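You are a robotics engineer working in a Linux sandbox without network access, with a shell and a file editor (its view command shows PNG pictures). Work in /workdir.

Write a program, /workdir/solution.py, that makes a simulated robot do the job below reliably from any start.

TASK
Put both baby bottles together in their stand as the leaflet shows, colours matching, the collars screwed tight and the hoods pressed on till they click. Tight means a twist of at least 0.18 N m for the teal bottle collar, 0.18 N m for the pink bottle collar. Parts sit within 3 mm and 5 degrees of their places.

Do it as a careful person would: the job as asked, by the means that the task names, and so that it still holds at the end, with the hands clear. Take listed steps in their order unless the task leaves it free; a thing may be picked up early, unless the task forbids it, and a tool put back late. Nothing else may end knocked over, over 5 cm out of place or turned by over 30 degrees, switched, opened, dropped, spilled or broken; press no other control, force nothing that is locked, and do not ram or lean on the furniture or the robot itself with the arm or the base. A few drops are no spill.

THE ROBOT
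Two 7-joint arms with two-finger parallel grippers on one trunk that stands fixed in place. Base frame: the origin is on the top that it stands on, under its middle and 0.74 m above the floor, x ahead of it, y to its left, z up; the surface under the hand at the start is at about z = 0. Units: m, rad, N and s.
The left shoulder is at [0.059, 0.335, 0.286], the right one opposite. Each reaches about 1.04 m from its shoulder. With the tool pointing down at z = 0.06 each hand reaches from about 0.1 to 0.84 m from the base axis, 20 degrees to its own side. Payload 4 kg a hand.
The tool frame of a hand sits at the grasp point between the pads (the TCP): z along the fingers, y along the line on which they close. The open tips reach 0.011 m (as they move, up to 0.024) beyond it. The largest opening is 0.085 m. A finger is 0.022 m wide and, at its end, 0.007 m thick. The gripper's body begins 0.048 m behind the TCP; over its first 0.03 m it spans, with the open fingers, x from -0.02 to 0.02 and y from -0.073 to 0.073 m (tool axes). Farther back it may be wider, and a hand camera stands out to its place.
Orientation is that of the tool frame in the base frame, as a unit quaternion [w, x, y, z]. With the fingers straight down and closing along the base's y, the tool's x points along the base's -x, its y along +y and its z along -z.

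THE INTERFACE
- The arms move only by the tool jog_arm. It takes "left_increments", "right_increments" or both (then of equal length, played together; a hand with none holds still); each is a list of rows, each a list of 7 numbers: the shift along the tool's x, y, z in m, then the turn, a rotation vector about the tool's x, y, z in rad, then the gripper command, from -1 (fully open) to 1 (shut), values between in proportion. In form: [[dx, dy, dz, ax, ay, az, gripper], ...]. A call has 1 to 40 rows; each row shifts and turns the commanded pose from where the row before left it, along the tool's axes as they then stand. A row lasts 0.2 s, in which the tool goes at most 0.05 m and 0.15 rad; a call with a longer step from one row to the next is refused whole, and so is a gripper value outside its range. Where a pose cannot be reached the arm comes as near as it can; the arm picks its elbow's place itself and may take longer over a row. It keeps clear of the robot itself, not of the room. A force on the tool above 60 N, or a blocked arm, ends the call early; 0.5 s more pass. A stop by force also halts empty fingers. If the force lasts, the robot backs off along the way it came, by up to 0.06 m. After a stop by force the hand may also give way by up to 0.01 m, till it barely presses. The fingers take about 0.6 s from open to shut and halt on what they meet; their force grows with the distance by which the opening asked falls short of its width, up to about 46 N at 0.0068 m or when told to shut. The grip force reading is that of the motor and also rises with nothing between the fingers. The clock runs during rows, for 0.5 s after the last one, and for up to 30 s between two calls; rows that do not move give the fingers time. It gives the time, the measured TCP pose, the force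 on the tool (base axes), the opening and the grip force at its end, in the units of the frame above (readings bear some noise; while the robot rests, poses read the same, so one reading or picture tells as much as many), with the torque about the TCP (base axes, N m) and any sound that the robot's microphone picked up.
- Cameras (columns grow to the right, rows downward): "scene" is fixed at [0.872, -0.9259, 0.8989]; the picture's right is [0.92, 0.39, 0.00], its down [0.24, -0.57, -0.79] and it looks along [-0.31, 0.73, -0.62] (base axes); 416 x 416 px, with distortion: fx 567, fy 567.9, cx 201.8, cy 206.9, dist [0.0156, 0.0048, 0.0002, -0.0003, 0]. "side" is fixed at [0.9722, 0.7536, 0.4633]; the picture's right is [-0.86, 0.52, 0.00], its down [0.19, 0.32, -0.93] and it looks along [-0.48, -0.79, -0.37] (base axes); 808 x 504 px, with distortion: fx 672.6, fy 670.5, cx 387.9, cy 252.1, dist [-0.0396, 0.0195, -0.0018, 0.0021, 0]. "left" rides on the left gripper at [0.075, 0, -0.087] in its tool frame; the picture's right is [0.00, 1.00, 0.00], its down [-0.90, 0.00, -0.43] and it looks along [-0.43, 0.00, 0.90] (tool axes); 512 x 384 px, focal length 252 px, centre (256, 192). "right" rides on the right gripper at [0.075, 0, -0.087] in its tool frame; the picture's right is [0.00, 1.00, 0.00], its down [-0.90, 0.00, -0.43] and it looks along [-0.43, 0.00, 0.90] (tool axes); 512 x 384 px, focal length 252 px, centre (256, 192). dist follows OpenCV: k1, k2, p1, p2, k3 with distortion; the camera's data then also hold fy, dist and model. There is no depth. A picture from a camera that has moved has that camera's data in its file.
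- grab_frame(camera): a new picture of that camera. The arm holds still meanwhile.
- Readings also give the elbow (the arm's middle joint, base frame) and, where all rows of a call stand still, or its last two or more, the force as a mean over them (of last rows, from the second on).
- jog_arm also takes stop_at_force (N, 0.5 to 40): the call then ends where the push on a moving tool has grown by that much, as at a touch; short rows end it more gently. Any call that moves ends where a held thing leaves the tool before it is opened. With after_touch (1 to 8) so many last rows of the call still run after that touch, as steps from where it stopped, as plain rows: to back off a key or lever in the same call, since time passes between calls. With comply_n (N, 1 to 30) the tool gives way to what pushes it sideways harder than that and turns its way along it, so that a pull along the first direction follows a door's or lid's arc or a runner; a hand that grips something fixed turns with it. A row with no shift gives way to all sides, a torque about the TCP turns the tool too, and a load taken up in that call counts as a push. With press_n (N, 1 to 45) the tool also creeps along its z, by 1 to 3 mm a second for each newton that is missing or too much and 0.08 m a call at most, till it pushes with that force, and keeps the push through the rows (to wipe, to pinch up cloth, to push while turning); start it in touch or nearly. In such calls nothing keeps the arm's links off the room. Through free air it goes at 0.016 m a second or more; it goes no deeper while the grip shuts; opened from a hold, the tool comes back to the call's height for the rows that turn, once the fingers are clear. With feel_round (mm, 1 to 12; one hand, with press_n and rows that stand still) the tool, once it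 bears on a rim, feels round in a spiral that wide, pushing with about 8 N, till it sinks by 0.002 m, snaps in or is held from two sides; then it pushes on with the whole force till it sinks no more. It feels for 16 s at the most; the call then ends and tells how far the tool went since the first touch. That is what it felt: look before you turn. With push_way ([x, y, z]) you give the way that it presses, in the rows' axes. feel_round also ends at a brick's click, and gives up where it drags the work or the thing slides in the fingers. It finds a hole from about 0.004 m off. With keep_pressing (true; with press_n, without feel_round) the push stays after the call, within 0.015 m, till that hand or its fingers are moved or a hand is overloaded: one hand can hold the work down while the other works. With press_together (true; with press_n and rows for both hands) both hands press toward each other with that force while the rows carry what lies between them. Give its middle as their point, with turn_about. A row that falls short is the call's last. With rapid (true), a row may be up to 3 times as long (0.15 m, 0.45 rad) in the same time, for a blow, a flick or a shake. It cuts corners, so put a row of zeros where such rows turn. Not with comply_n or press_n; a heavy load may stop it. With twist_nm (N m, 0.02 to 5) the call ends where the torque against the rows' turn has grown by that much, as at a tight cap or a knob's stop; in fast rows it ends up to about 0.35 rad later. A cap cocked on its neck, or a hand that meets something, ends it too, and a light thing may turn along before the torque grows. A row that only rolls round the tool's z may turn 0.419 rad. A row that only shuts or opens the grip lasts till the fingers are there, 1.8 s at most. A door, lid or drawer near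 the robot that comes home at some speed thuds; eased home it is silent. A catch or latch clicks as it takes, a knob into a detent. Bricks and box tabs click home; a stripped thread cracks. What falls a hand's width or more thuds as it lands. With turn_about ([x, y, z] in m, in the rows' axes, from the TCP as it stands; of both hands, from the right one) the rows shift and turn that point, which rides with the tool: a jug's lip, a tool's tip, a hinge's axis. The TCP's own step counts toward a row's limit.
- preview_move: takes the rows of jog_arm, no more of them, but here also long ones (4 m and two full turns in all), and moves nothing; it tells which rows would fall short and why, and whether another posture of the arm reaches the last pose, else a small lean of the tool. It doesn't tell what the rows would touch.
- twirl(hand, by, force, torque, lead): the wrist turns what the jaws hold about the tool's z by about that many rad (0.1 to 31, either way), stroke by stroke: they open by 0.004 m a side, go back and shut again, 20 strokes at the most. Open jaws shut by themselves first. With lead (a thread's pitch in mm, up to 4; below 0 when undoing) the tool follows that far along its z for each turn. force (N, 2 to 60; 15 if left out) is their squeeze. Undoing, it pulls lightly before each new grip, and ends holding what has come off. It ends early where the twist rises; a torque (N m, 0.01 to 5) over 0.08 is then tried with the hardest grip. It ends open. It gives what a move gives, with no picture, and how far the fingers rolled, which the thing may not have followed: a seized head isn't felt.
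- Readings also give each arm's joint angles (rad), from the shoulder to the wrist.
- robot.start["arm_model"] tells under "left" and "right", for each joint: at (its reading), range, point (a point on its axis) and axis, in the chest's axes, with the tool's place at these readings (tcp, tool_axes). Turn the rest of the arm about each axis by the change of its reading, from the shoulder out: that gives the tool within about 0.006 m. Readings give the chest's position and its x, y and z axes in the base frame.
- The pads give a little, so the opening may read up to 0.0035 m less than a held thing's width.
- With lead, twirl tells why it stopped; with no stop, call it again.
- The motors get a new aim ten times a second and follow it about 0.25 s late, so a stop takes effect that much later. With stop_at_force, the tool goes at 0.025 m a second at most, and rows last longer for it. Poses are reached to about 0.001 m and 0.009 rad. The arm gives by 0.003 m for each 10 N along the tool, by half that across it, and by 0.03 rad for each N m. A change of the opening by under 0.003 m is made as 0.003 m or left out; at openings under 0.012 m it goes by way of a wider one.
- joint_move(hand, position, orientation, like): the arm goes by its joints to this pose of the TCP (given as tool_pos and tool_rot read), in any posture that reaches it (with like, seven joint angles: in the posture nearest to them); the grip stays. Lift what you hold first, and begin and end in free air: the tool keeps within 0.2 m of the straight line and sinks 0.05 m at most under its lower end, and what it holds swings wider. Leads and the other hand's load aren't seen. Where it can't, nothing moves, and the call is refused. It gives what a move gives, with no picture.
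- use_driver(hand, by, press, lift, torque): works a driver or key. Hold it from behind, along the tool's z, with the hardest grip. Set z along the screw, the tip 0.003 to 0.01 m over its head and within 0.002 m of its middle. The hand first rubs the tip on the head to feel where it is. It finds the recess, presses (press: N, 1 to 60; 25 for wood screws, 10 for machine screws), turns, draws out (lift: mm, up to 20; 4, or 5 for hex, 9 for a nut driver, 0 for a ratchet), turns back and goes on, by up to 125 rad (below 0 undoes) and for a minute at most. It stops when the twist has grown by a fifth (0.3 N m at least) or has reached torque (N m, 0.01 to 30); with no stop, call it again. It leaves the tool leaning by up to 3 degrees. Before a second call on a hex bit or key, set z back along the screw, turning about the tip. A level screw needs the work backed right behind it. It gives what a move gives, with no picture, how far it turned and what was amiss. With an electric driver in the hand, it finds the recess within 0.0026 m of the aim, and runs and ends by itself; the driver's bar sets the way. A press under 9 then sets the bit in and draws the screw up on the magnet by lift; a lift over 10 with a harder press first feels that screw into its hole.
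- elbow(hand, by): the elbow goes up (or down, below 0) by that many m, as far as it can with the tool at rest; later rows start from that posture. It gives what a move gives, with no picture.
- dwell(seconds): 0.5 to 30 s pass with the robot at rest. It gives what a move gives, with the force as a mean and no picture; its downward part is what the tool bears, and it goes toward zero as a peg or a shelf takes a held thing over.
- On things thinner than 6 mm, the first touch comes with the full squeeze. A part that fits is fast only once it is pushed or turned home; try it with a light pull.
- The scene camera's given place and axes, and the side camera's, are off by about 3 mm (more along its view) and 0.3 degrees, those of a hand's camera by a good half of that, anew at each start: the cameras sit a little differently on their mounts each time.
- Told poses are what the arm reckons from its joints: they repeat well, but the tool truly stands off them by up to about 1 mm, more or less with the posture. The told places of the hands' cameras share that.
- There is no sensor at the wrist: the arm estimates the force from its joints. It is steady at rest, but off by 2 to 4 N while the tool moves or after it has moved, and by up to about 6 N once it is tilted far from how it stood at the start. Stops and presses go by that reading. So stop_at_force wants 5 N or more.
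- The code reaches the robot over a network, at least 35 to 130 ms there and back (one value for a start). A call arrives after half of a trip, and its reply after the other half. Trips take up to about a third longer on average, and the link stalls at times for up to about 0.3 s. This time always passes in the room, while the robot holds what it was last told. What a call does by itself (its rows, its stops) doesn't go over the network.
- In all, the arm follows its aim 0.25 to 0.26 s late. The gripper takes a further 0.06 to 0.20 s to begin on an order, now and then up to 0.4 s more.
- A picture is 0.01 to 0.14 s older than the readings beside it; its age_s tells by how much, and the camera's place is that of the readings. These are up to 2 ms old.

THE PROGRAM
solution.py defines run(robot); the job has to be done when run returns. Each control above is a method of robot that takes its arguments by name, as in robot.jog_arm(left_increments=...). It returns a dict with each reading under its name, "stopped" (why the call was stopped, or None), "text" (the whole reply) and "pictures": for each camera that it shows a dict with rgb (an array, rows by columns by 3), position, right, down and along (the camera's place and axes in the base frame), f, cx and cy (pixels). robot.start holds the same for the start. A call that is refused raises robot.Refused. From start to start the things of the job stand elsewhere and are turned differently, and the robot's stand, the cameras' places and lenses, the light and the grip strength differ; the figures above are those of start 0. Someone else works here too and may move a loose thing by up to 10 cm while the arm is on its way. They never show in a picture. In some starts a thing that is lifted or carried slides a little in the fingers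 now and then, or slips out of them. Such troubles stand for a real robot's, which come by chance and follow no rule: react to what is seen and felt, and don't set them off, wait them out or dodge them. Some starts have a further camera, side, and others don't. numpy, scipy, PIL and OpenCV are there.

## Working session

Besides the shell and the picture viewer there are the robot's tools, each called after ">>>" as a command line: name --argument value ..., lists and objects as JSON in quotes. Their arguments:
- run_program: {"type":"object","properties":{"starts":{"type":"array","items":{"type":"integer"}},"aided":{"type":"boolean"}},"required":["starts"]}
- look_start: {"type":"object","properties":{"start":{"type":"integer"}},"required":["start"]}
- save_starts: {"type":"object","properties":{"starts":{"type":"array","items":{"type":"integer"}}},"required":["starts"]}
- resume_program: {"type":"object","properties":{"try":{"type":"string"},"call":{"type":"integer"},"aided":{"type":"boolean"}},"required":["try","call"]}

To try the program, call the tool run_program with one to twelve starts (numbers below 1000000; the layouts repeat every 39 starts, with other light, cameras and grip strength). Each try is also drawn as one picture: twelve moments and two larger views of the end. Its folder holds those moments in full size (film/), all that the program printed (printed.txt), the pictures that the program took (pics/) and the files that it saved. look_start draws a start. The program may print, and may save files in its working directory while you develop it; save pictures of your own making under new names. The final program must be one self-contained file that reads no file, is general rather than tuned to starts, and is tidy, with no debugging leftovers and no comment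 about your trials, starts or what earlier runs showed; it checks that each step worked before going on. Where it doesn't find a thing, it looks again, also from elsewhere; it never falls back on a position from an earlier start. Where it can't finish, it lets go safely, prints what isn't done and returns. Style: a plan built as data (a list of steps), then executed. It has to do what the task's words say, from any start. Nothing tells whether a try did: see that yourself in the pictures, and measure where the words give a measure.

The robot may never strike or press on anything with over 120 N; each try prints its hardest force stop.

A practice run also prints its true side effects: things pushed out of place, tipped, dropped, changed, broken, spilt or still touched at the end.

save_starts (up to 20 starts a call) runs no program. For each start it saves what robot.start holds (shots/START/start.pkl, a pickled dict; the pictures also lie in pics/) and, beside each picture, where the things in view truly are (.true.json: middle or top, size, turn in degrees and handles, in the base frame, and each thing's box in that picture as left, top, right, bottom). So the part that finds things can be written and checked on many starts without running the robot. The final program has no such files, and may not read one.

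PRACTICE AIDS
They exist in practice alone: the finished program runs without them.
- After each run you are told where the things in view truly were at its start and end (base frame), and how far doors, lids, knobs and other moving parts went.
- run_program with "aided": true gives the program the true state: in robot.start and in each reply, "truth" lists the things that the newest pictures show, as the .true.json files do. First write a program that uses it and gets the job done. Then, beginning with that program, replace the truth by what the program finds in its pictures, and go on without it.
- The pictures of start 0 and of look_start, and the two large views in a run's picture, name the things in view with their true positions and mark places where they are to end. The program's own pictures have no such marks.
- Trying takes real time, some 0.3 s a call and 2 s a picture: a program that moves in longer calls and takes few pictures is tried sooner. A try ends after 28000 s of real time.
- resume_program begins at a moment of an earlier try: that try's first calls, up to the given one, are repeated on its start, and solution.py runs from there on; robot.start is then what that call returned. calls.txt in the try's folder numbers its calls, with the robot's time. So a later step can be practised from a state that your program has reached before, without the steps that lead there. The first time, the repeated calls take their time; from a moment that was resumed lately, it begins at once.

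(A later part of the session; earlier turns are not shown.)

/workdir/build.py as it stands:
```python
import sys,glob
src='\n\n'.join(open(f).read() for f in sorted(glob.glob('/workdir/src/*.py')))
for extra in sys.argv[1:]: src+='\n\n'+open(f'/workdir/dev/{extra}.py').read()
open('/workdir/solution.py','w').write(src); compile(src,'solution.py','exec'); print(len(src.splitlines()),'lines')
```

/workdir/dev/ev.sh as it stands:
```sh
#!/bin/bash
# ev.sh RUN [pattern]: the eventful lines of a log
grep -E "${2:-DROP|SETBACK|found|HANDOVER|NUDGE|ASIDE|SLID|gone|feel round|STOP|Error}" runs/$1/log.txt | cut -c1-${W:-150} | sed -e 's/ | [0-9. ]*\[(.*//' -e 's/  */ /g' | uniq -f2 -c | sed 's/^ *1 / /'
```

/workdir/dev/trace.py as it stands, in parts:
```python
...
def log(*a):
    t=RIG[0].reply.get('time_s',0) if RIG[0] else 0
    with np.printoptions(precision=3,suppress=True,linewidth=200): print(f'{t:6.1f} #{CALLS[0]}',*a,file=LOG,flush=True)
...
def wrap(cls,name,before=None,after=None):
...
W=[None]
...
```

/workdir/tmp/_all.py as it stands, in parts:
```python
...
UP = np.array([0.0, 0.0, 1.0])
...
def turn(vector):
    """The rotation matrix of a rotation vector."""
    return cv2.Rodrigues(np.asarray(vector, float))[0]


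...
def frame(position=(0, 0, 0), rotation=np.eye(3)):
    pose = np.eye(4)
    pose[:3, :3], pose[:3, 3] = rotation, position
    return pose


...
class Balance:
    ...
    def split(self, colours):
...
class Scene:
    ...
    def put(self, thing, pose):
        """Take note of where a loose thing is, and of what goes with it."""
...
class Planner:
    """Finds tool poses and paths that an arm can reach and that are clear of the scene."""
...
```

>>> run_program --starts '[1015,1016,1017,1019,1020,1021,1022,1024,1026,1027]' --aided true

```text
start 1015: the program ran to its end; ended at 603 s after 373 calls; force stops 0; side effects: none; picture: runs/027_start1015/film.png
truly, at the start (base frame, m): bottle stand middle [0.477, -0.068, 0.015], turned -23.0 degrees; teal baby bottle middle [0.417, -0.197, 0.058], turned 177.0 degrees; bottle vent middle [0.421, -0.326, 0.063], turned 88.0 degrees; bottle nipple middle [0.632, -0.385, 0.027], turned 23.0 degrees; pink baby bottle middle [0.523, 0.189, 0.058], turned -165.0 degrees; bottle vent middle [0.459, 0.252, 0.063], turned 94.0 degrees; bottle nipple middle [0.424, 0.157, 0.03], turned 138.0 degrees; teal bottle collar middle [0.518, -0.234, 0.02], turned 88.0 degrees; teal bottle hood middle [0.548, -0.363, 0.034], turned -85.0 degrees; pink bottle collar middle [0.603, 0.314, 0.019], turned -175.0 degrees; pink bottle hood middle [0.636, 0.21, 0.034], turned 157.0 degrees; right bottle parts board middle [0.547, 0.207, 0.041], turned 94.0 degrees; baby bottle leaflet middle [0.211, 0.063, 0.133], turned 94.0 degrees; left bottle parts board middle [0.507, -0.279, 0.041], turned 88.0 degrees; small laundry bin middle [0.345, 0.485, 0.038], turned 90.0 degrees; orange t-shirt middle [0.333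, 0.492, 0.033], its own corners (two of the hem, then the upper outer ends) [[0.388, 0.523, 0.006], [0.377, 0.457, 0.006], [0.352, 0.408, 0.008], [0.305, 0.516, 0.005]], the middle of its top edge [0.333, 0.43, 0.031], 21% lying open
truly, at the end (base frame, m): bottle stand middle [0.479, -0.065, 0.015], turned -24.0 degrees; teal baby bottle middle [0.429, -0.043, 0.056], turned -19.0 degrees; bottle vent middle [0.428, -0.043, 0.079], turned -64.0 degrees; bottle nipple middle [0.429, -0.043, 0.128], turned -90.0 degrees; pink baby bottle middle [0.529, -0.087, 0.056], turned -33.0 degrees; bottle vent middle [0.529, -0.087, 0.079], turned -137.0 degrees; bottle nipple middle [0.529, -0.087, 0.128], turned -31.0 degrees; teal bottle collar middle [0.429, -0.043, 0.104], turned -160.0 degrees; teal bottle hood middle [0.429, -0.043, 0.133], turned -38.0 degrees; pink bottle collar middle [0.529, -0.087, 0.104], turned -164.0 degrees; pink bottle hood middle [0.529, -0.087, 0.133], turned 130.0 degrees; orange t-shirt middle [0.333, 0.492, 0.033], its own corners (two of the hem, then the upper outer ends) [[0.388, 0.523, 0.006], [0.377, 0.457, 0.006], [0.352, 0.408, 0.008], [0.305, 0.516, 0.005]], the middle of its top edge [0.333, 0.43, 0.031], 21% lying open; small laundry bin middle [0.345, 0.485, 0.038], turned 90.0 degrees; left bottle parts board middle [0.507, -0.279, 0.041], turned 88.0 degrees; right bottle parts board middle [0.547, 0.207, 0.041], turned 94.0 degrees
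done: both bottles are put together

start 1016: the program ran to its end; ended at 661 s after 391 calls; force stops 0; side effects: none; picture: runs/027_start1016/film.png
truly, at the start (base frame, m): bottle stand middle [0.479, -0.068, 0.015], turned 1.0 degrees; teal baby bottle middle [0.497, -0.231, 0.058], turned -107.0 degrees; bottle vent middle [0.468, -0.359, 0.063], turned 102.0 degrees; bottle nipple middle [0.603, -0.378, 0.03], turned -33.0 degrees; pink baby bottle middle [0.398, 0.121, 0.058], turned -39.0 degrees; bottle vent middle [0.444, 0.26, 0.063], turned 88.0 degrees; bottle nipple middle [0.593, 0.26, 0.03], turned -36.0 degrees; teal bottle collar middle [0.604, -0.193, 0.02], turned -109.0 degrees; teal bottle hood middle [0.613, -0.282, 0.034], turned 18.0 degrees; pink bottle collar middle [0.551, 0.137, 0.02], turned 23.0 degrees; pink bottle hood middle [0.665, 0.164, 0.032], turned 14.0 degrees; right bottle parts board middle [0.527, 0.206, 0.041], turned 88.0 degrees; left bottle parts board middle [0.541, -0.293, 0.041], turned 102.0 degrees; baby bottle leaflet middle [0.209, -0.023, 0.133], turned 78.0 degrees
truly, at the end (base frame, m): bottle stand middle [0.483, -0.064, 0.015], turned 1.0 degrees; teal baby bottle middle [0.428, -0.064, 0.056], turned 63.0 degrees; bottle vent middle [0.428, -0.063, 0.079], turned -58.0 degrees; bottle nipple middle [0.428, -0.064, 0.128], turned 147.0 degrees; pink baby bottle middle [0.538, -0.064, 0.056], turned -164.0 degrees; bottle vent middle [0.538, -0.064, 0.079], turned -37.0 degrees; bottle nipple middle [0.539, -0.064, 0.128], turned -178.0 degrees; teal bottle collar middle [0.428, -0.064, 0.104], turned -10.0 degrees; teal bottle hood middle [0.428, -0.064, 0.133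], turned 33.0 degrees; pink bottle collar middle [0.538, -0.064, 0.104], turned 81.0 degrees; pink bottle hood middle [0.538, -0.064, 0.133], turned -19.0 degrees; orange t-shirt middle [0.333, 0.492, 0.033], its own corners (two of the hem, then the upper outer ends) [[0.388, 0.523, 0.006], [0.377, 0.457, 0.006], [0.352, 0.408, 0.008], [0.305, 0.516, 0.005]], the middle of its top edge [0.333, 0.43, 0.031], 21% lying open; small laundry bin middle [0.345, 0.485, 0.038], turned 90.0 degrees; left bottle parts board middle [0.542, -0.293, 0.041], turned 102.0 degrees; right bottle parts board middle [0.527, 0.206, 0.041], turned 88.0 degrees
done: both bottles are put together

start 1017: the program ran to its end; ended at 725 s after 404 calls; force stops 0; side effects: none; picture: runs/027_start1017/film.png
truly, at the start (base frame, m): bottle stand middle [0.431, 0.099, 0.015], turned 174.0 degrees; teal baby bottle middle [0.502, -0.163, 0.058], turned 95.0 degrees; bottle vent middle [0.385, -0.182, 0.063], turned 86.0 degrees; bottle nipple middle [0.464, -0.091, 0.03], turned -95.0 degrees; pink baby bottle middle [0.411, 0.271, 0.058], turned 93.0 degrees; bottle vent middle [0.396, 0.365, 0.063], turned 93.0 degrees; bottle nipple middle [0.494, 0.435, 0.026], turned -78.0 degrees; teal bottle collar middle [0.584, -0.069, 0.02], turned 144.0 degrees; teal bottle hood middle [0.611, -0.2, 0.032], turned -114.0 degrees; pink bottle collar middle [0.517, 0.234, 0.02], turned -178.0 degrees; pink bottle hood middle [0.59, 0.295, 0.034], turned -16.0 degrees; left bottle parts board middle [0.473, -0.139, 0.041], turned 86.0 degrees; right bottle parts board middle [0.484, 0.32, 0.041], turned 93.0 degrees; baby bottle leaflet middle [0.176, 0.005,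 0.133], turned 86.0 degrees; small laundry bin middle [0.295, 0.585, 0.038], turned 90.0 degrees; orange t-shirt middle [0.283, 0.592, 0.033], its own corners (two of the hem, then the upper outer ends) [[0.338, 0.623, 0.006], [0.327, 0.557, 0.006], [0.302, 0.508, 0.008], [0.255, 0.616, 0.005]], the middle of its top edge [0.283, 0.53, 0.031], 21% lying open
truly, at the end (base frame, m): bottle stand middle [0.43, 0.095, 0.015], turned 172.0 degrees; teal baby bottle middle [0.485, 0.086, 0.056], turned -81.0 degrees; bottle vent middle [0.485, 0.086, 0.079], turned -106.0 degrees; bottle nipple middle [0.484, 0.086, 0.128], turned 75.0 degrees; pink baby bottle middle [0.376, 0.101, 0.056], turned -151.0 degrees; bottle vent middle [0.376, 0.102, 0.079], turned -154.0 degrees; bottle nipple middle [0.376, 0.102, 0.128], turned 34.0 degrees; teal bottle collar middle [0.485, 0.086, 0.104], turned 122.0 degrees; teal bottle hood middle [0.485, 0.086, 0.133], turned -85.0 degrees; pink bottle collar middle [0.376, 0.101, 0.104], turned 135.0 degrees; pink bottle hood middle [0.376, 0.101, 0.133], turned -45.0 degrees; right bottle parts board middle [0.484, 0.32, 0.041], turned 93.0 degrees; orange t-shirt middle [0.283, 0.592, 0.033], its own corners (two of the hem, then the upper outer ends) [[0.338, 0.623, 0.006], [0.327, 0.557, 0.006], [0.302, 0.508, 0.008], [0.255, 0.616, 0.005]], the middle of its top edge [0.283, 0.53, 0.031], 21% lying open; small laundry bin middle [0.295, 0.585, 0.038], turned 90.0 degrees
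setback: the pink bottle isn't where it was
done: both bottles are put together

start 1019: the program ran to its end; ended at 650 s after 378 calls; force stops 0; side effects: none; picture: runs/027_start1019/film.png
truly, at the start (base frame, m): bottle stand middle [0.509, -0.034, 0.015], turned 103.0 degrees; teal baby bottle middle [0.391, -0.202, 0.058], turned 5.0 degrees; bottle vent middle [0.422, -0.318, 0.063], turned 91.0 degrees; bottle nipple middle [0.581, -0.2, 0.03], turned -17.0 degrees; pink baby bottle middle [0.384, 0.156, 0.058], turned -86.0 degrees; bottle vent middle [0.422, 0.279, 0.063], turned 90.0 degrees; bottle nipple middle [0.576, 0.219, 0.03], turned 166.0 degrees; teal bottle collar middle [0.561, -0.376, 0.017], turned 119.0 degrees; teal bottle hood middle [0.622, -0.277, 0.034], turned 127.0 degrees; pink bottle collar middle [0.575, 0.123, 0.018], turned -72.0 degrees; pink bottle hood middle [0.623, 0.295, 0.034], turned 2.0 degrees; left bottle parts board middle [0.506, -0.267, 0.041], turned 91.0 degrees; right bottle parts board middle [0.507, 0.23, 0.041], turned 90.0 degrees; baby bottle leaflet middle [0.217, -0.057, 0.133], turned 98.0 degrees; orange t-shirt middle [0.333, 0.492, 0.033], its own corners (two of the hem, then the upper outer ends) [[0.388, 0.523, 0.006], [0.377, 0.457, 0.006], [0.352, 0.408, 0.008], [0.305, 0.516, 0.005]], the middle of its top edge [0.333, 0.43, 0.031], 21% lying open; small laundry bin middle [0.345, 0.485, 0.038], turned 90.0 degrees
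truly, at the end (base frame, m): bottle stand middle [0.511, -0.035, 0.015], turned 102.0 degrees; teal baby bottle middle [0.523, -0.089, 0.056], turned 176.0 degrees; bottle vent middle [0.523, -0.089, 0.079], turned -68.0 degrees; bottle nipple middle [0.524, -0.089, 0.128], turned 139.0 degrees; pink baby bottle middle [0.499, 0.018, 0.056], turned 58.0 degrees; bottle vent middle [0.499, 0.018, 0.079], turned -125.0 degrees; bottle nipple middle [0.499, 0.017, 0.128], turned -46.0 degrees; teal bottle collar middle [0.523, -0.089, 0.104], turned -167.0 degrees; teal bottle hood middle [0.523, -0.089, 0.133], turned 157.0 degrees; pink bottle collar middle [0.499, 0.018, 0.104], turned -111.0 degrees; pink bottle hood middle [0.499, 0.018, 0.133], turned -27.0 degrees; orange t-shirt middle [0.333, 0.492, 0.033], its own corners (two of the hem, then the upper outer ends) [[0.388, 0.523, 0.006], [0.377, 0.457, 0.006], [0.352, 0.408, 0.008], [0.305, 0.516, 0.005]], the middle of its top edge [0.333, 0.43, 0.031], 21% lying open; small laundry bin middle [0.345, 0.485, 0.038], turned 90.0 degrees; left bottle parts board middle [0.506, -0.267, 0.041], turned 91.0 degrees; right bottle parts board middle [0.507, 0.23, 0.041], turned 90.0 degrees
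done: both bottles are put together

start 1020: the program ran to its end; ended at 723 s after 413 calls; force stops 0; side effects: none; picture: runs/027_start1020/film.png
truly, at the start (base frame, m): bottle stand middle [0.506, -0.017, 0.015], turned -73.0 degrees; teal baby bottle middle [0.408, -0.263, 0.058], turned -45.0 degrees; bottle vent middle [0.434, -0.353, 0.063], turned 89.0 degrees; bottle nipple middle [0.642, -0.362, 0.03], turned -85.0 degrees; pink baby bottle middle [0.421, 0.146, 0.058], turned -7.0 degrees; bottle vent middle [0.413, 0.28, 0.063], turned 91.0 degrees; bottle nipple middle [0.521, 0.227, 0.03], turned 129.0 degrees; teal bottle collar middle [0.655, -0.262, 0.018], turned -12.0 degrees; teal bottle hood middle [0.557, -0.235, 0.034], turned 72.0 degrees; pink bottle collar middle [0.63, 0.316, 0.017], turned 70.0 degrees; pink bottle hood middle [0.627, 0.165, 0.034], turned -82.0 degrees; left bottle parts board middle [0.519, -0.304, 0.041], turned 89.0 degrees; right bottle parts board middle [0.499, 0.232, 0.041], turned 91.0 degrees; baby bottle leaflet middle [0.222, 0.024, 0.133], turned 92.0 degrees; small laundry bin middle [0.345, 0.485, 0.038], turned 90.0 degrees; orange t-shirt middle [0.333, 0.492, 0.033], its own corners (two of the hem, then the upper outer ends) [[0.388, 0.523, 0.006], [0.377, 0.457, 0.006], [0.352, 0.408, 0.008], [0.305, 0.516, 0.005]], the middle of its top edge [0.333, 0.43, 0.031], 21% lying open
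truly, at the end (base frame, m): bottle stand middle [0.509, -0.017, 0.015], turned -74.0 degrees; teal baby bottle middle [0.493, 0.036, 0.056], turned -178.0 degrees; bottle vent middle [0.493, 0.036, 0.079], turned -42.0 degrees; bottle nipple middle [0.493, 0.036, 0.128], turned 136.0 degrees; pink baby bottle middle [0.524, -0.069, 0.056], turned 131.0 degrees; bottle vent middle [0.524, -0.069, 0.079], turned -136.0 degrees; bottle nipple middle [0.524, -0.069, 0.128], turned -97.0 degrees; teal bottle collar middle [0.493, 0.036, 0.104], turned 2.0 degrees; teal bottle hood middle [0.493, 0.036, 0.133], turned 94.0 degrees; pink bottle collar middle [0.524, -0.069, 0.104], turned -8.0 degrees; pink bottle hood middle [0.524, -0.069, 0.133], turned -107.0 degrees; orange t-shirt middle [0.333, 0.492, 0.033], its own corners (two of the hem, then the upper outer ends) [[0.388, 0.523, 0.006], [0.377, 0.457, 0.006], [0.352, 0.408, 0.008], [0.305, 0.516, 0.005]], the middle of its top edge [0.333, 0.43, 0.031], 21% lying open; small laundry bin middle [0.345, 0.485, 0.038], turned 90.0 degrees; left bottle parts board middle [0.519, -0.304, 0.041], turned 89.0 degrees; right bottle parts board middle [0.499, 0.232, 0.041], turned 91.0 degrees
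setback: the teal hood slipped out of the fingers
done: both bottles are put together

start 1021: the program ran to its end; ended at 829 s after 484 calls; force stops 0; side effects: none; picture: runs/027_start1021/film.png
truly, at the start (base frame, m): bottle stand middle [0.495, -0.182, 0.015], turned -13.0 degrees; teal baby bottle middle [0.424, -0.319, 0.058], turned 76.0 degrees; bottle vent middle [0.433, -0.42, 0.063], turned 91.0 degrees; bottle nipple middle [0.536, -0.455, 0.03], turned 9.0 degrees; pink baby bottle middle [0.591, 0.135, 0.058], turned 86.0 degrees; bottle vent middle [0.417, 0.194, 0.063], turned 87.0 degrees; bottle nipple middle [0.517, 0.236, 0.03], turned -8.0 degrees; teal bottle collar middle [0.603, -0.324, 0.02], turned 132.0 degrees; teal bottle hood middle [0.662, -0.431, 0.031], turned 40.0 degrees; pink bottle collar middle [0.615, 0.044, 0.017], turned -145.0 degrees; pink bottle hood middle [0.599, 0.217, 0.034], turned 11.0 degrees; right bottle parts board middle [0.499, 0.14, 0.041], turned 87.0 degrees; baby bottle leaflet middle [0.22, -0.025, 0.133], turned 89.0 degrees; left bottle parts board middle [0.517, -0.368, 0.041], turned 91.0 degrees; small laundry bin middle [0.345, 0.385, 0.038], turned 90.0 degrees; orange t-shirt middle [0.333, 0.392, 0.033], its own corners (two of the hem, then the upper outer ends) [[0.388, 0.423, 0.006], [0.377, 0.357, 0.006], [0.352, 0.308, 0.008], [0.305, 0.416, 0.005]], the middle of its top edge [0.333, 0.33, 0.031], 21% lying open
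truly, at the end (base frame, m): bottle stand middle [0.496, -0.181, 0.015], turned -14.0 degrees; teal baby bottle middle [0.443, -0.168, 0.056], turned -120.0 degrees; bottle vent middle [0.444, -0.168, 0.079], turned -70.0 degrees; bottle nipple middle [0.444, -0.168, 0.128], turned -149.0 degrees; pink baby bottle middle [0.55, -0.193, 0.056], turned -146.0 degrees; bottle vent middle [0.55, -0.193, 0.079], turned -146.0 degrees; bottle nipple middle [0.55, -0.193, 0.128], turned -82.0 degrees; teal bottle collar middle [0.443, -0.168, 0.104], turned -113.0 degrees; teal bottle hood middle [0.443, -0.168, 0.133], turned 76.0 degrees; pink bottle collar middle [0.55, -0.193, 0.104], turned 158.0 degrees; pink bottle hood middle [0.55, -0.193, 0.133], turned 88.0 degrees; orange t-shirt middle [0.333, 0.392, 0.033], its own corners (two of the hem, then the upper outer ends) [[0.388, 0.423, 0.006], [0.377, 0.357, 0.006], [0.352, 0.308, 0.008], [0.305, 0.416, 0.005]], the middle of its top edge [0.333, 0.33, 0.031], 21% lying open; small laundry bin middle [0.345, 0.385, 0.038], turned 90.0 degrees; left bottle parts board middle [0.517, -0.368, 0.041], turned 91.0 degrees
setback: the pink collar isn't where it was
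setback: the pink collar slipped out of the fingers
setback: the pink hood slipped out of the fingers
done: both bottles are put together

start 1022: the program ran to its end; ended at 648 s after 392 calls; force stops 0; side effects: none; picture: runs/027_start1022/film.png
truly, at the start (base frame, m): bottle stand middle [0.523, -0.115, 0.015], turned -149.0 degrees; teal baby bottle middle [0.394, -0.315, 0.058], turned -148.0 degrees; bottle vent middle [0.435, -0.42, 0.063], turned 90.0 degrees; bottle nipple middle [0.535, -0.465, 0.03], turned -103.0 degrees; pink baby bottle middle [0.394, 0.045, 0.058], turned 154.0 degrees; bottle vent middle [0.447, 0.175, 0.063], turned 85.0 degrees; bottle nipple middle [0.654, 0.091, 0.03], turned -172.0 degrees; teal bottle collar middle [0.542, -0.321, 0.02], turned -97.0 degrees; teal bottle hood middle [0.651, -0.451, 0.032], turned 61.0 degrees; pink bottle collar middle [0.502, 0.083, 0.02], turned -99.0 degrees; pink bottle hood middle [0.632, 0.17, 0.034], turned 162.0 degrees; right bottle parts board middle [0.527, 0.118, 0.041], turned 85.0 degrees; baby bottle leaflet middle [0.223, -0.062, 0.133], turned 91.0 degrees; left bottle parts board middle [0.52, -0.37, 0.041], turned 90.0 degrees; small laundry bin middle [0.345, 0.385, 0.038], turned 90.0 degrees; orange t-shirt middle [0.333, 0.392, 0.033], its own corners (two of the hem, then the upper outer ends) [[0.388, 0.423, 0.006], [0.377, 0.357, 0.006], [0.352, 0.308, 0.008], [0.305, 0.416, 0.005]], the middle of its top edge [0.333, 0.33, 0.031], 21% lying open
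truly, at the end (base frame, m): bottle stand middle [0.527, -0.112, 0.015], turned -151.0 degrees; teal baby bottle middle [0.575, -0.086, 0.056], turned 167.0 degrees; bottle vent middle [0.575, -0.086, 0.079], turned 46.0 degrees; bottle nipple middle [0.575, -0.085, 0.128], turned -147.0 degrees; pink baby bottle middle [0.479, -0.138, 0.056], turned -42.0 degrees; bottle vent middle [0.479, -0.138, 0.079], turned -120.0 degrees; bottle nipple middle [0.479, -0.138, 0.128], turned -39.0 degrees; teal bottle collar middle [0.575, -0.086, 0.104], turned 12.0 degrees; teal bottle hood middle [0.575, -0.086, 0.133], turned -133.0 degrees; pink bottle collar middle [0.479, -0.138, 0.104], turned -139.0 degrees; pink bottle hood middle [0.479, -0.138, 0.133], turned 133.0 degrees; orange t-shirt middle [0.333, 0.392, 0.033], its own corners (two of the hem, then the upper outer ends) [[0.388, 0.423, 0.006], [0.377, 0.357, 0.006], [0.352, 0.308, 0.008], [0.305, 0.416, 0.005]], the middle of its top edge [0.333, 0.33, 0.031], 21% lying open; small laundry bin middle [0.345, 0.385, 0.038], turned 90.0 degrees; left bottle parts board middle [0.52, -0.37, 0.041], turned 90.0 degrees
done: both bottles are put together

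start 1024: the program ran to its end; ended at 657 s after 385 calls; force stops 0; side effects: none; picture: runs/027_start1024/film.png
truly, at the start (base frame, m): bottle stand middle [0.524, -0.042, 0.015], turned 113.0 degrees; teal baby bottle middle [0.441, -0.258, 0.058], turned -163.0 degrees; bottle vent middle [0.419, -0.327, 0.063], turned 80.0 degrees; bottle nipple middle [0.537, -0.385, 0.03], turned 1.0 degrees; pink baby bottle middle [0.534, 0.345, 0.026], turned 0.0 degrees; bottle vent middle [0.435, 0.23, 0.063], turned 90.0 degrees; bottle nipple middle [0.429, 0.133, 0.03], turned 103.0 degrees; teal bottle collar middle [0.625, -0.253, 0.02], turned -142.0 degrees; teal bottle hood middle [0.619, -0.355, 0.034], turned 85.0 degrees; pink bottle collar middle [0.601, 0.116, 0.02], turned 68.0 degrees; pink bottle hood middle [0.662, 0.2, 0.031], turned -101.0 degrees; baby bottle leaflet middle [0.241, -0.14, 0.133], turned 91.0 degrees; left bottle parts board middle [0.511, -0.293, 0.041], turned 80.0 degrees; right bottle parts board middle [0.52, 0.18, 0.041], turned 90.0 degrees; small laundry bin middle [0.345, 0.435, 0.038], turned 90.0 degrees; orange t-shirt middle [0.333, 0.442, 0.033], its own corners (two of the hem, then the upper outer ends) [[0.388, 0.473, 0.006], [0.377, 0.407, 0.006], [0.352, 0.358, 0.008], [0.305, 0.466, 0.005]], the middle of its top edge [0.333, 0.38, 0.031], 21% lying open
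truly, at the end (base frame, m): bottle stand middle [0.526, -0.042, 0.015], turned 113.0 degrees; teal baby bottle middle [0.547, -0.092, 0.056], turned -11.0 degrees; bottle vent middle [0.548, -0.091, 0.079], turned -69.0 degrees; bottle nipple middle [0.548, -0.091, 0.128], turned -146.0 degrees; pink baby bottle middle [0.504, 0.008, 0.056], turned -104.0 degrees; bottle vent middle [0.505, 0.007, 0.079], turned -114.0 degrees; bottle nipple middle [0.505, 0.007, 0.128], turned -75.0 degrees; teal bottle collar middle [0.547, -0.092, 0.104], turned -137.0 degrees; teal bottle hood middle [0.547, -0.092, 0.133], turned 117.0 degrees; pink bottle collar middle [0.504, 0.008, 0.104], turned 33.0 degrees; pink bottle hood middle [0.504, 0.008, 0.133], turned -119.0 degrees; orange t-shirt middle [0.333, 0.442, 0.033], its own corners (two of the hem, then the upper outer ends) [[0.388, 0.473, 0.006], [0.377, 0.407, 0.006], [0.352, 0.358, 0.008], [0.305, 0.466, 0.005]], the middle of its top edge [0.333, 0.38, 0.031], 21% lying open; small laundry bin middle [0.345, 0.435, 0.038], turned 90.0 degrees; left bottle parts board middle [0.511, -0.293, 0.041], turned 80.0 degrees; right bottle parts board middle [0.52, 0.18, 0.041], turned 90.0 degrees
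done: both bottles are put together

start 1026: the program ran to its end; ended at 680 s after 394 calls; force stops 0; side effects: none; picture: runs/027_start1026/film.png
truly, at the start (base frame, m): bottle stand middle [0.491, -0.026, 0.015], turned -147.0 degrees; teal baby bottle middle [0.421, -0.181, 0.058], turned -85.0 degrees; bottle vent middle [0.423, -0.33, 0.063], turned 83.0 degrees; bottle nipple middle [0.513, -0.365, 0.03], turned 95.0 degrees; pink baby bottle middle [0.639, 0.154, 0.058], turned -49.0 degrees; bottle vent middle [0.452, 0.276, 0.063], turned 97.0 degrees; bottle nipple middle [0.42, 0.195, 0.03], turned 16.0 degrees; teal bottle collar middle [0.537, -0.197, 0.02], turned -169.0 degrees; teal bottle hood middle [0.624, -0.247, 0.034], turned 96.0 degrees; pink bottle collar middle [0.528, 0.29, 0.02], turned -178.0 degrees; pink bottle hood middle [0.509, 0.117, 0.031], turned -129.0 degrees; left bottle parts board middle [0.514, -0.292, 0.041], turned 83.0 degrees; right bottle parts board middle [0.542, 0.236, 0.041], turned 97.0 degrees; baby bottle leaflet middle [0.216, 0.07, 0.133], turned 87.0 degrees; small laundry bin middle [0.345, 0.485, 0.038], turned 90.0 degrees; orange t-shirt middle [0.333, 0.492, 0.033], its own corners (two of the hem, then the upper outer ends) [[0.388, 0.523, 0.006], [0.377, 0.457, 0.006], [0.352, 0.408, 0.008], [0.305, 0.516, 0.005]], the middle of its top edge [0.333, 0.43, 0.031], 21% lying open
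truly, at the end (base frame, m): bottle stand middle [0.494, -0.024, 0.015], turned -148.0 degrees; teal baby bottle middle [0.54, 0.005, 0.056], turned -175.0 degrees; bottle vent middle [0.54, 0.006, 0.079], turned 36.0 degrees; bottle nipple middle [0.54, 0.006, 0.128], turned 41.0 degrees; pink baby bottle middle [0.446, -0.053, 0.056], turned 82.0 degrees; bottle vent middle [0.446, -0.053, 0.079], turned -142.0 degrees; bottle nipple middle [0.446, -0.053, 0.128], turned -148.0 degrees; teal bottle collar middle [0.54, 0.005, 0.104], turned -81.0 degrees; teal bottle hood middle [0.54, 0.005, 0.133], turned 116.0 degrees; pink bottle collar middle [0.446, -0.053, 0.104], turned 86.0 degrees; pink bottle hood middle [0.446, -0.053, 0.133], turned 74.0 degrees; orange t-shirt middle [0.333, 0.492, 0.033], its own corners (two of the hem, then the upper outer ends) [[0.388, 0.523, 0.006], [0.377, 0.457, 0.006], [0.352, 0.408, 0.008], [0.305, 0.516, 0.005]], the middle of its top edge [0.333, 0.43, 0.031], 21% lying open; small laundry bin middle [0.345, 0.485, 0.038], turned 90.0 degrees; left bottle parts board middle [0.514, -0.292, 0.041], turned 83.0 degrees; right bottle parts board middle [0.542, 0.237, 0.041], turned 97.0 degrees
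done: both bottles are put together

start 1027: the program ran to its end; ended at 620 s after 384 calls; force stops 0; side effects: none; picture: runs/027_start1027/film.png
truly, at the start (base frame, m): bottle stand middle [0.479, -0.103, 0.015], turned 139.0 degrees; teal baby bottle middle [0.443, -0.34, 0.058], turned 78.0 degrees; bottle vent middle [0.414, -0.43, 0.063], turned 78.0 degrees; bottle nipple middle [0.639, -0.397, 0.03], turned 108.0 degrees; pink baby bottle middle [0.489, 0.21, 0.058], turned -147.0 degrees; bottle vent middle [0.413, 0.183, 0.063], turned 93.0 degrees; bottle nipple middle [0.511, 0.059, 0.03], turned -30.0 degrees; teal bottle collar middle [0.527, -0.316, 0.02], turned -133.0 degrees; teal bottle hood middle [0.593, -0.471, 0.034], turned 163.0 degrees; pink bottle collar middle [0.631, 0.068, 0.02], turned 27.0 degrees; pink bottle hood middle [0.415, 0.054, 0.034], turned 79.0 degrees; right bottle parts board middle [0.501, 0.136, 0.041], turned 93.0 degrees; baby bottle leaflet middle [0.214, 0.0, 0.133], turned 86.0 degrees; left bottle parts board middle [0.507, -0.399, 0.041], turned 78.0 degrees; small laundry bin middle [0.345, 0.385, 0.038], turned 90.0 degrees; orange t-shirt middle [0.333, 0.392, 0.033], its own corners (two of the hem, then the upper outer ends) [[0.388, 0.423, 0.006], [0.377, 0.357, 0.006], [0.352, 0.308, 0.008], [0.305, 0.416, 0.005]], the middle of its top edge [0.333, 0.33, 0.031], 21% lying open
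truly, at the end (base frame, m): bottle stand middle [0.482, -0.102, 0.015], turned 138.0 degrees; teal baby bottle middle [0.523, -0.139, 0.056], turned -95.0 degrees; bottle vent middle [0.523, -0.139, 0.079], turned -98.0 degrees; bottle nipple middle [0.523, -0.139, 0.128], turned -83.0 degrees; pink baby bottle middle [0.442, -0.065, 0.056], turned -25.0 degrees; bottle vent middle [0.441, -0.064, 0.079], turned -140.0 degrees; bottle nipple middle [0.442, -0.064, 0.128], turned 126.0 degrees; teal bottle collar middle [0.523, -0.139, 0.104], turned -148.0 degrees; teal bottle hood middle [0.523, -0.139, 0.133], turned -167.0 degrees; pink bottle collar middle [0.442, -0.065, 0.104], turned -38.0 degrees; pink bottle hood middle [0.442, -0.065, 0.133], turned 69.0 degrees; orange t-shirt middle [0.333, 0.392, 0.033], its own corners (two of the hem, then the upper outer ends) [[0.388, 0.423, 0.006], [0.377, 0.357, 0.006], [0.352, 0.308, 0.008], [0.305, 0.416, 0.005]], the middle of its top edge [0.333, 0.33, 0.031], 21% lying open; left bottle parts board middle [0.507, -0.399, 0.041], turned 78.0 degrees; small laundry bin middle [0.345, 0.385, 0.038], turned 90.0 degrees
done: both bottles are put together
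```

```bash
cd /workdir; grep -h HEARD runs/02[67]*/log.txt | sed 's/.*HEARD//' | cut -c1-60 | sort | uniq -c | sort -rn | head; python3 - <<'E'
import glob,re
L=[];N=[]
for p in sorted(glob.glob('/workdir/runs/02[67]*/log.txt')):
    t=open(p).read()
    for blk in t.split('SCREW_TIGHT')[1:]:
        blk=re.split('SET_IN|PRESS_ON',blk)[0]
        s=re.findall(r'stroke (\d+) z ([\d.]+) sunk ([-\d.]+) twist ([-\d.]+)',blk); L.append(s[-1]); N.append(len(s))
import numpy as np
A=np.array(L,float); print(A.min(0),A.max(0),np.bincount(N))
E
for s in 026_start1018 026_start1023 027_start1020 027_start1021; do echo == $s; grep -B3 -A7 "left the tool" runs/$s/log.txt | grep -E "confirm|left the|HEARD|found|feel short" | cut -c1-110; done
```

```text
     36  ['heard: snap']
      3  ['heard: thud']
[ 32.   129.2   -0.4    0.28] [ 37.   131.     0.6    0.61] [ 0  0  0 31  5]
== 026_start1018
 387.6 #236   confirm pink collar 3 err 0.1 0.7 -0.6 tilt 0/0 0.94 0.94
 391.8 #238   feel short 0.6 F [-0.2 -0.7  0.6]
 393.0 #240    STOP stopped in row 6 (left hand): the held thing left the tool; the commanded pose is now the 
 421.0 #261   found loose [0.567 0.023 0.017] err -0.4 1.4 0.0 tilt 15/15
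== 026_start1023
 234.2 #143   confirm pink nipple 3 err -0.0 0.2 0.1 tilt 0/0 0.89 0.87
 238.5 #145   feel short 0.4 F [-0.2  1.1  0.8]
 239.7 #147    STOP stopped in row 6 (left hand): the held thing left the tool; the commanded pose is now the 
 270.8 #170   found loose [0.499 0.317 0.03 ] err -0.8 0.4 0.1 tilt 0/0
 618.7 #366   confirm pink hood 3 err -0.8 0.2 0.2 tilt 0/0 0.24 0.67
 623.4 #368   feel short 0.4 F [ 0.6 -1.   0.7]
 627.0 #371    HEARD ['heard: thud']
 627.0 #371    STOP stopped in row 5 (left hand): the held thing left the tool; the commanded pose is now the 
 655.8 #393   found loose [0.622 0.351 0.028] err 0.0 -0.2 1.3 tilt 161/160
== 027_start1020
 622.2 #349   confirm teal hood 3 err 0.3 0.4 0.2 tilt 0/0 0.21 0.64
 627.2 #351   feel short 0.6 F [-1.   0.8  0.7]
 629.0 #353    STOP stopped in row 6 (right hand): the held thing left the tool; the commanded pose is now the
 659.3 #375   found loose [ 0.558 -0.234  0.034] err 0.2 0.5 0.2 tilt 0/0
== 027_start1021
 349.9 #201   confirm pink collar 3 err 0.5 0.5 -0.5 tilt 0/0 0.89 0.92
 353.7 #203   feel short 1.1 F [-0.3  0.1 -0.8]
 356.4 #206    HEARD ['heard: thud']
 356.4 #206    STOP stopped in row 4 (right hand): the held thing left the tool; the commanded pose is now the
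 383.6 #227   found loose [ 0.613 -0.041  0.01 ] err 0.4 1.1 -0.6 tilt 0/0
 641.0 #372   confirm pink hood 3 err 1.1 0.4 -0.1 tilt 0/0 0.88 0.91
 644.8 #374   feel short 0.8 F [-2.4 -0.8  1.6]
 648.2 #377    HEARD ['heard: thud']
 648.2 #377    STOP stopped in row 8 (left hand): the held thing left the tool; the commanded pose is now the 
 680.2 #400   found loose [ 0.446 -0.015  0.028] err -0.3 1.2 -0.1 tilt 91/90
```

```bash
cd /workdir && python3 - <<'E'
import glob,re
for p in sorted(glob.glob('/workdir/runs/02[67]*/log.txt')):
    t=open(p).read(); o=[]
    for blk in t.split('SCREW_TIGHT')[1:]:
        blk=re.split('SET_IN|PRESS_ON',blk)[0]
        s=re.findall(r'stroke (\d+) z ([\d.]+) sunk ([-\d.]+) twist ([-\d.]+)',blk); o.append(' '.join(f'{x[3]}({x[2]})'+('' if x[0]=='32' else '@'+x[0]) for x in s))
    print(p[23:32],' | '.join(o))
E
```

```text
1018/log. 0.03(2.1) -0.07(2.3) 0.35(0.0) | -0.09(2.1) 0.01(2.3) 0.32(0.0)
1023/log. 0.06(2.5) 0.07(2.5) 0.39(0.1) | 0.05(2.1) 0.01(1.8) 0.47(-0.4)
1025/log. 0.04(2.1) 0.05(2.3) 0.47(0.4) | 0.15(2.9) 0.01(2.6) 0.32(0.5)
1030/log. 0.04(2.8) -0.03(2.4) 0.54(0.0) | -0.05(2.7) -0.17(2.8) 0.41(0.6)
1036/log. 0.15(2.2) -0.07(2.4) 0.34(-0.1) | 0.09(2.5) 0.04(2.2) 0.42(0.3)
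1042/log. 0.07(2.4) -0.09(2.6) 0.30(0.6) 0.29(0.3) | 0.05(1.8) 0.08(2.4) 0.38(0.2)
1043/log. 0.12(2.2) -0.05(2.5) 0.32(0.0) | -0.05(2.0) 0.05(2.6) 0.17(0.1) 0.43(0.1)@37
1046/log. -0.05(2.4) 0.16(2.3) 0.29(-0.3) | 0.14(2.6) -0.01(2.7) 0.53(0.2)
1015/log. 0.03(2.4) -0.06(2.1) 0.28(0.4) | -0.17(2.7) 0.14(2.4) 0.39(0.6)
1016/log. 0.06(2.7) -0.13(2.5) 0.36(0.8) 0.32(0.1) | 0.00(1.9) -0.06(2.4) 0.48(0.5)
1017/log. 0.14(2.0) -0.04(2.4) 0.45(0.0) | 0.04(2.7) 0.08(2.2) 0.33(-0.1)
1019/log. 0.22(2.6) 0.11(2.4) 0.47(0.2) | 0.01(2.6) -0.04(2.8) 0.31(0.3)
1020/log. -0.02(2.8) -0.14(2.1) 0.35(0.0) | -0.01(2.8) 0.02(3.0) 0.49(0.5)
1021/log. 0.09(2.3) 0.12(1.9) 0.33(0.0) | 0.05(2.3) 0.01(2.2) 0.38(0.4)
1022/log. 0.10(2.6) -0.02(1.7) 0.40(0.1) | -0.16(2.7) 0.07(2.6) 0.18(0.6) 0.61(0.0)@37
1024/log. 0.08(3.3) -0.03(2.4) 0.45(0.4) | 0.07(2.4) 0.09(2.1) 0.46(-0.1)
1026/log. 0.02(2.5) 0.12(2.2) 0.49(0.2) | 0.16(2.8) 0.12(2.8) 0.29(0.8) 0.43(0.2)
1027/log. -0.10(2.5) 0.01(2.4) 0.45(-0.1) | -0.07(2.2) -0.11(2.1) 0.42(0.2)
```

```bash
cd /workdir && cat > dev/fib.py <<'E'
# dev: make the belief about the stand wrong at some moments (stands for a moved stand); force nudges
DONE=set()
def fib(key,dx,dy,yaw):
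    if key in DONE: return
    DONE.add(key); sc=W[0].scene; p=sc.stand.pose
    sc.put(sc.stand,frame(p[:3,3]+[dx,dy,0],turn(UP*yaw)@p[:3,:3])); log('  FIB',key)
def _f1(s,p):
    if p.name=='teal bottle': fib(1,.07,-.06,.2)
    if p.name=='teal vent': fib(2,-.03,.05,-.3)
    if p.name=='pink hood': fib(4,.02,.015,0.)
wrap(Worker,'pick_up',before=_f1)
wrap(Worker,'screw_tight',before=lambda s,p:p.hue=='teal' and fib(3,.06,.07,0.))
wrap(Worker,'check',before=lambda s,p:p.name=='pink nipple' and fib(5,-.05,-.05,.1))
_g=Planner.grasp
def _grasp(s,part,arms):
    if part.name in('teal nipple','pink collar','teal hood') and part.name not in DONE:
        DONE.add(part.name); return None
    return _g(s,part,arms)
Planner.grasp=_grasp
E
python3 build.py trace fib
```

```text
2290 lines
```

>>> run_program --starts '[1015,1027]' --aided true

```text
start 1015: the program ran to its end; ended at 1047 s after 655 calls; force stops 0; side effects: none; picture: runs/028_start1015/film.png
truly, at the start (base frame, m): bottle stand middle [0.477, -0.068, 0.015], turned -23.0 degrees; teal baby bottle middle [0.417, -0.197, 0.058], turned 177.0 degrees; bottle vent middle [0.421, -0.326, 0.063], turned 88.0 degrees; bottle nipple middle [0.632, -0.385, 0.027], turned 23.0 degrees; pink baby bottle middle [0.523, 0.189, 0.058], turned -165.0 degrees; bottle vent middle [0.459, 0.252, 0.063], turned 94.0 degrees; bottle nipple middle [0.424, 0.157, 0.03], turned 138.0 degrees; teal bottle collar middle [0.518, -0.234, 0.02], turned 88.0 degrees; teal bottle hood middle [0.548, -0.363, 0.034], turned -85.0 degrees; pink bottle collar middle [0.603, 0.314, 0.019], turned -175.0 degrees; pink bottle hood middle [0.636, 0.21, 0.034], turned 157.0 degrees; right bottle parts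 board middle [0.547, 0.207, 0.041], turned 94.0 degrees; baby bottle leaflet middle [0.211, 0.063, 0.133], turned 94.0 degrees; left bottle parts board middle [0.507, -0.279, 0.041], turned 88.0 degrees; small laundry bin middle [0.345, 0.485, 0.038], turned 90.0 degrees; orange t-shirt middle [0.333, 0.492, 0.033], its own corners (two of the hem, then the upper outer ends) [[0.388, 0.523, 0.006], [0.377, 0.457, 0.006], [0.352, 0.408, 0.008], [0.305, 0.516, 0.005]], the middle of its top edge [0.333, 0.43, 0.031], 21% lying open
truly, at the end (base frame, m): bottle stand middle [0.478, -0.063, 0.015], turned -25.0 degrees; teal baby bottle middle [0.428, -0.041, 0.056], turned 4.0 degrees; bottle vent middle [0.428, -0.04, 0.079], turned -36.0 degrees; bottle nipple middle [0.427, -0.041, 0.128], turned -73.0 degrees; pink baby bottle middle [0.527, -0.087, 0.056], turned -34.0 degrees; bottle vent middle [0.528, -0.086, 0.079], turned -134.0 degrees; bottle nipple middle [0.528, -0.087, 0.128], turned -29.0 degrees; teal bottle collar middle [0.428, -0.041, 0.104], turned -140.0 degrees; teal bottle hood middle [0.428, -0.041, 0.133], turned -70.0 degrees; pink bottle collar middle [0.527, -0.087, 0.104], turned -135.0 degrees; pink bottle hood middle [0.527, -0.087, 0.133], turned 128.0 degrees; orange t-shirt middle [0.333, 0.492, 0.033], its own corners (two of the hem, then the upper outer ends) [[0.388, 0.523, 0.006], [0.377, 0.457, 0.006], [0.352, 0.408, 0.008], [0.305, 0.516, 0.005]], the middle of its top edge [0.333, 0.43, 0.031], 21% lying open; small laundry bin middle [0.345, 0.485, 0.038], turned 90.0 degrees; left bottle parts board middle [0.504, -0.28, 0.041], turned 88.0 degrees; right bottle parts board middle [0.547, 0.207, 0.041], turned 94.0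 degrees
setback: the stand isn't where it was
setback: the stand isn't where it was
setback: the pink nipple doesn't sit in its place
setback: the stand isn't where it was
setback: the teal nipple had to be pushed into the open
setback: the pink collar had to be pushed into the open
setback: the pink collar slipped out of the fingers
setback: the stand isn't where it was
setback: the teal hood had to be pushed into the open
done: both bottles are put together

start 1027: the program ran to its end; ended at 1487 s after 898 calls; force stops 0; side effects: none; picture: runs/028_start1027/film.png
truly, at the start (base frame, m): bottle stand middle [0.479, -0.103, 0.015], turned 139.0 degrees; teal baby bottle middle [0.443, -0.34, 0.058], turned 78.0 degrees; bottle vent middle [0.414, -0.43, 0.063], turned 78.0 degrees; bottle nipple middle [0.639, -0.397, 0.03], turned 108.0 degrees; pink baby bottle middle [0.489, 0.21, 0.058], turned -147.0 degrees; bottle vent middle [0.413, 0.183, 0.063], turned 93.0 degrees; bottle nipple middle [0.511, 0.059, 0.03], turned -30.0 degrees; teal bottle collar middle [0.527, -0.316, 0.02], turned -133.0 degrees; teal bottle hood middle [0.593, -0.471, 0.034], turned 163.0 degrees; pink bottle collar middle [0.631, 0.068, 0.02], turned 27.0 degrees; pink bottle hood middle [0.415, 0.054, 0.034], turned 79.0 degrees; right bottle parts board middle [0.501, 0.136, 0.041], turned 93.0 degrees; baby bottle leaflet middle [0.214, 0.0, 0.133], turned 86.0 degrees; left bottle parts board middle [0.507, -0.399, 0.041], turned 78.0 degrees; small laundry bin middle [0.345, 0.385, 0.038], turned 90.0 degrees; orange t-shirt middle [0.333, 0.392, 0.033], its own corners (two of the hem, then the upper outer ends) [[0.388, 0.423, 0.006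], [0.377, 0.357, 0.006], [0.352, 0.308, 0.008], [0.305, 0.416, 0.005]], the middle of its top edge [0.333, 0.33, 0.031], 21% lying open
truly, at the end (base frame, m): bottle stand middle [0.481, -0.103, 0.015], turned 139.0 degrees; teal baby bottle middle [0.523, -0.14, 0.056], turned -29.0 degrees; bottle vent middle [0.523, -0.14, 0.079], turned -29.0 degrees; bottle nipple middle [0.522, -0.14, 0.128], turned -96.0 degrees; pink baby bottle middle [0.44, -0.067, 0.056], turned -178.0 degrees; bottle vent middle [0.44, -0.067, 0.08], turned 61.0 degrees; bottle nipple middle [0.44, -0.066, 0.128], turned -32.0 degrees; teal bottle collar middle [0.523, -0.14, 0.104], turned -144.0 degrees; teal bottle hood middle [0.523, -0.14, 0.133], turned 155.0 degrees; pink bottle collar middle [0.631, 0.068, 0.02], turned 27.0 degrees; pink bottle hood middle [0.415, 0.054, 0.034], turned 79.0 degrees; orange t-shirt middle [0.333, 0.392, 0.033], its own corners (two of the hem, then the upper outer ends) [[0.388, 0.423, 0.006], [0.377, 0.357, 0.006], [0.352, 0.308, 0.008], [0.305, 0.416, 0.005]], the middle of its top edge [0.333, 0.33, 0.031], 21% lying open; small laundry bin middle [0.345, 0.385, 0.038], turned 90.0 degrees; left bottle parts board middle [0.507, -0.399, 0.041], turned 78.0 degrees
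setback: the stand isn't where it was
setback: the stand isn't where it was
setback: the pink nipple doesn't sit in its place
setback: the pink nipple is nowhere to be seen
setback: the pink nipple is nowhere to be seen
setback: the pink nipple is nowhere to be seen
setback: the pink nipple is nowhere to be seen
setback: the pink nipple is nowhere to be seen
setback: the pink nipple is nowhere to be seen
setback: the pink nipple is nowhere to be seen
setback: the pink nipple is nowhere to be seen
setback: the pink nipple is nowhere to be seen
setback: the pink nipple is nowhere to be seen
setback: the teal nipple had to be pushed into the open
setback: the stand isn't where it was
setback: the stand isn't where it was
setback: the teal hood had to be pushed into the open
not done: set in the pink nipple; check the pink nipple; set in the pink collar; check the pink collar; screw tight the pink collar; set in the pink hood; check the pink hood; press on the pink hood
```

```bash
cd /workdir && dev/ev.sh 028_start1015 "FIB|SETBACK|found|NUDGE|STOP"; grep -B7 "collar slipped" runs/028_start1015/log.txt | cut -c1-130; dev/ev.sh 028_start1027 "FIB|found|NUDGE|STOP|stand isn"
```

```text
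  55.5 #40 FIB 1
  78.3 #55 SETBACK the stand isn't where it was
  109.6 #77 found loose [ 0.477 -0.066 0. ] err 0.1 1.7 0.0 tilt 0/0
  175.1 #116 FIB 2
  198.4 #131 SETBACK the stand isn't where it was
  229.8 #152 found loose [ 0.477 -0.066 0. ] err 0.2 1.7 0.0 tilt 0/0
  290.2 #187 FIB 5
  293.1 #191 SETBACK the pink nipple doesn't sit in its place
  332.4 #220 found loose [ 0.528 -0.086 0.129] err -0.4 0.9 1.3 tilt 0/0
  355.4 #234 SETBACK the stand isn't where it was
  387.2 #255 found loose [ 0.477 -0.066 0. ] err 0.1 1.6 0.0 tilt 0/0
  415.1 #270 NUDGE right [ 0.637 -0.337 0.036] [ 0.63 -0.379 0.036] [ 0. -0. 0.]
  427.9 #274 SETBACK the teal nipple had to be pushed into the open
  453.6 #295 found loose [ 0.629 -0.403 0.021] err -0.3 1.2 0.1 tilt 0/0
  495.2 #321 NUDGE left [0.649 0.331 0.036] [0.608 0.316 0.036] [ 0. -0. 0.]
  506.7 #325 SETBACK the pink collar had to be pushed into the open
  533.1 #346 found loose [0.571 0.321 0.017] err 0.1 -0.1 0.1 tilt 13/14
  545.0 #357 STOP stopped in row 14 (left hand): the held thing left the tool; the commanded pose is now the measured one
  548.5 #357 SETBACK the pink collar slipped out of the fingers
  572.9 #378 found loose [0.557 0.064 0.011] err 0.9 0.2 -0.1 tilt 180/180
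  784.8 #487 FIB 3
  794.0 #493 SETBACK the stand isn't where it was
  823.0 #515 found loose [ 0.476 -0.063 0. ] err -0.3 1.8 0.0 tilt 0/0
  897.1 #557 FIB 4
  954.5 #594 NUDGE right [ 0.502 -0.345 0.037] [ 0.543 -0.36 0.037] [ 0. -0. 0.]
  965.9 #598 SETBACK the teal hood had to be pushed into the open
  993.4 #619 found loose [ 0.57 -0.391 0.032] err -0.5 1.6 0.2 tilt 17/17
 536.4 #350   confirm pink collar 2 err -0.0 -0.1 -0.4 tilt 13/14 0.96 0.98
 536.4 #350   grasp op 20 left yaw -141 lean 13 rows 3 girth 0.055 slant 0
 538.1 #352   confirm pink collar 3 err -0.2 -0.0 -0.1 tilt 13/14 0.93 0.88
 542.1 #354   feel short 0.7 F [0.7 0.1 2.1]
 545.0 #357    HEARD ['heard: thud']
 545.0 #357    STOP stopped in row 14 (left hand): the held thing left the tool; the commanded pose is now the measured one
 548.5 #357   grip False 0.0353 0.1
 548.5 #357 SETBACK the pink collar slipped out of the fingers | 0.92 0.93 0.88 [(0.0353, 0.1), (0.0623, 0.1)]
  66.7 #41 FIB 1
  91.9 #57 SETBACK the stand isn't where it was
  119.7 #78 found loose [ 0.479 -0.103 0. ] err -0.3 -0.4 0.0 tilt 0/0
  189.3 #118 FIB 2
  212.4 #133 SETBACK the stand isn't where it was
  246.6 #154 found loose [ 0.479 -0.104 -0. ] err -0.2 -0.6 0.0 tilt 0/0
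  311.4 #189 FIB 5
 1125.6 #652 NUDGE right [ 0.606 -0.37 0.037] [ 0.639 -0.398 0.037] [ 0. -0. 0.]
 1164.0 #677 found loose [ 0.662 -0.411 0.021] err -1.5 0.6 -0.1 tilt 0/0
 1182.6 #691 SETBACK the stand isn't where it was
 1219.5 #717 found loose [ 0.479 -0.104 -0. ] err -0.3 -0.7 0.0 tilt 0/0
 1292.1 #769 FIB 3
 1295.0 #773 SETBACK the stand isn't where it was
 1320.1 #794 found loose [ 0.479 -0.104 -0. ] err -0.3 0.0 0.0 tilt 0/0
 1395.3 #836 NUDGE right [ 0.638 -0.454 0.037] [ 0.598 -0.469 0.037] [ 0. -0. 0.]
 1433.4 #861 found loose [ 0.562 -0.483 0.034] err -1.2 0.5 -0.1 tilt 0/0
```

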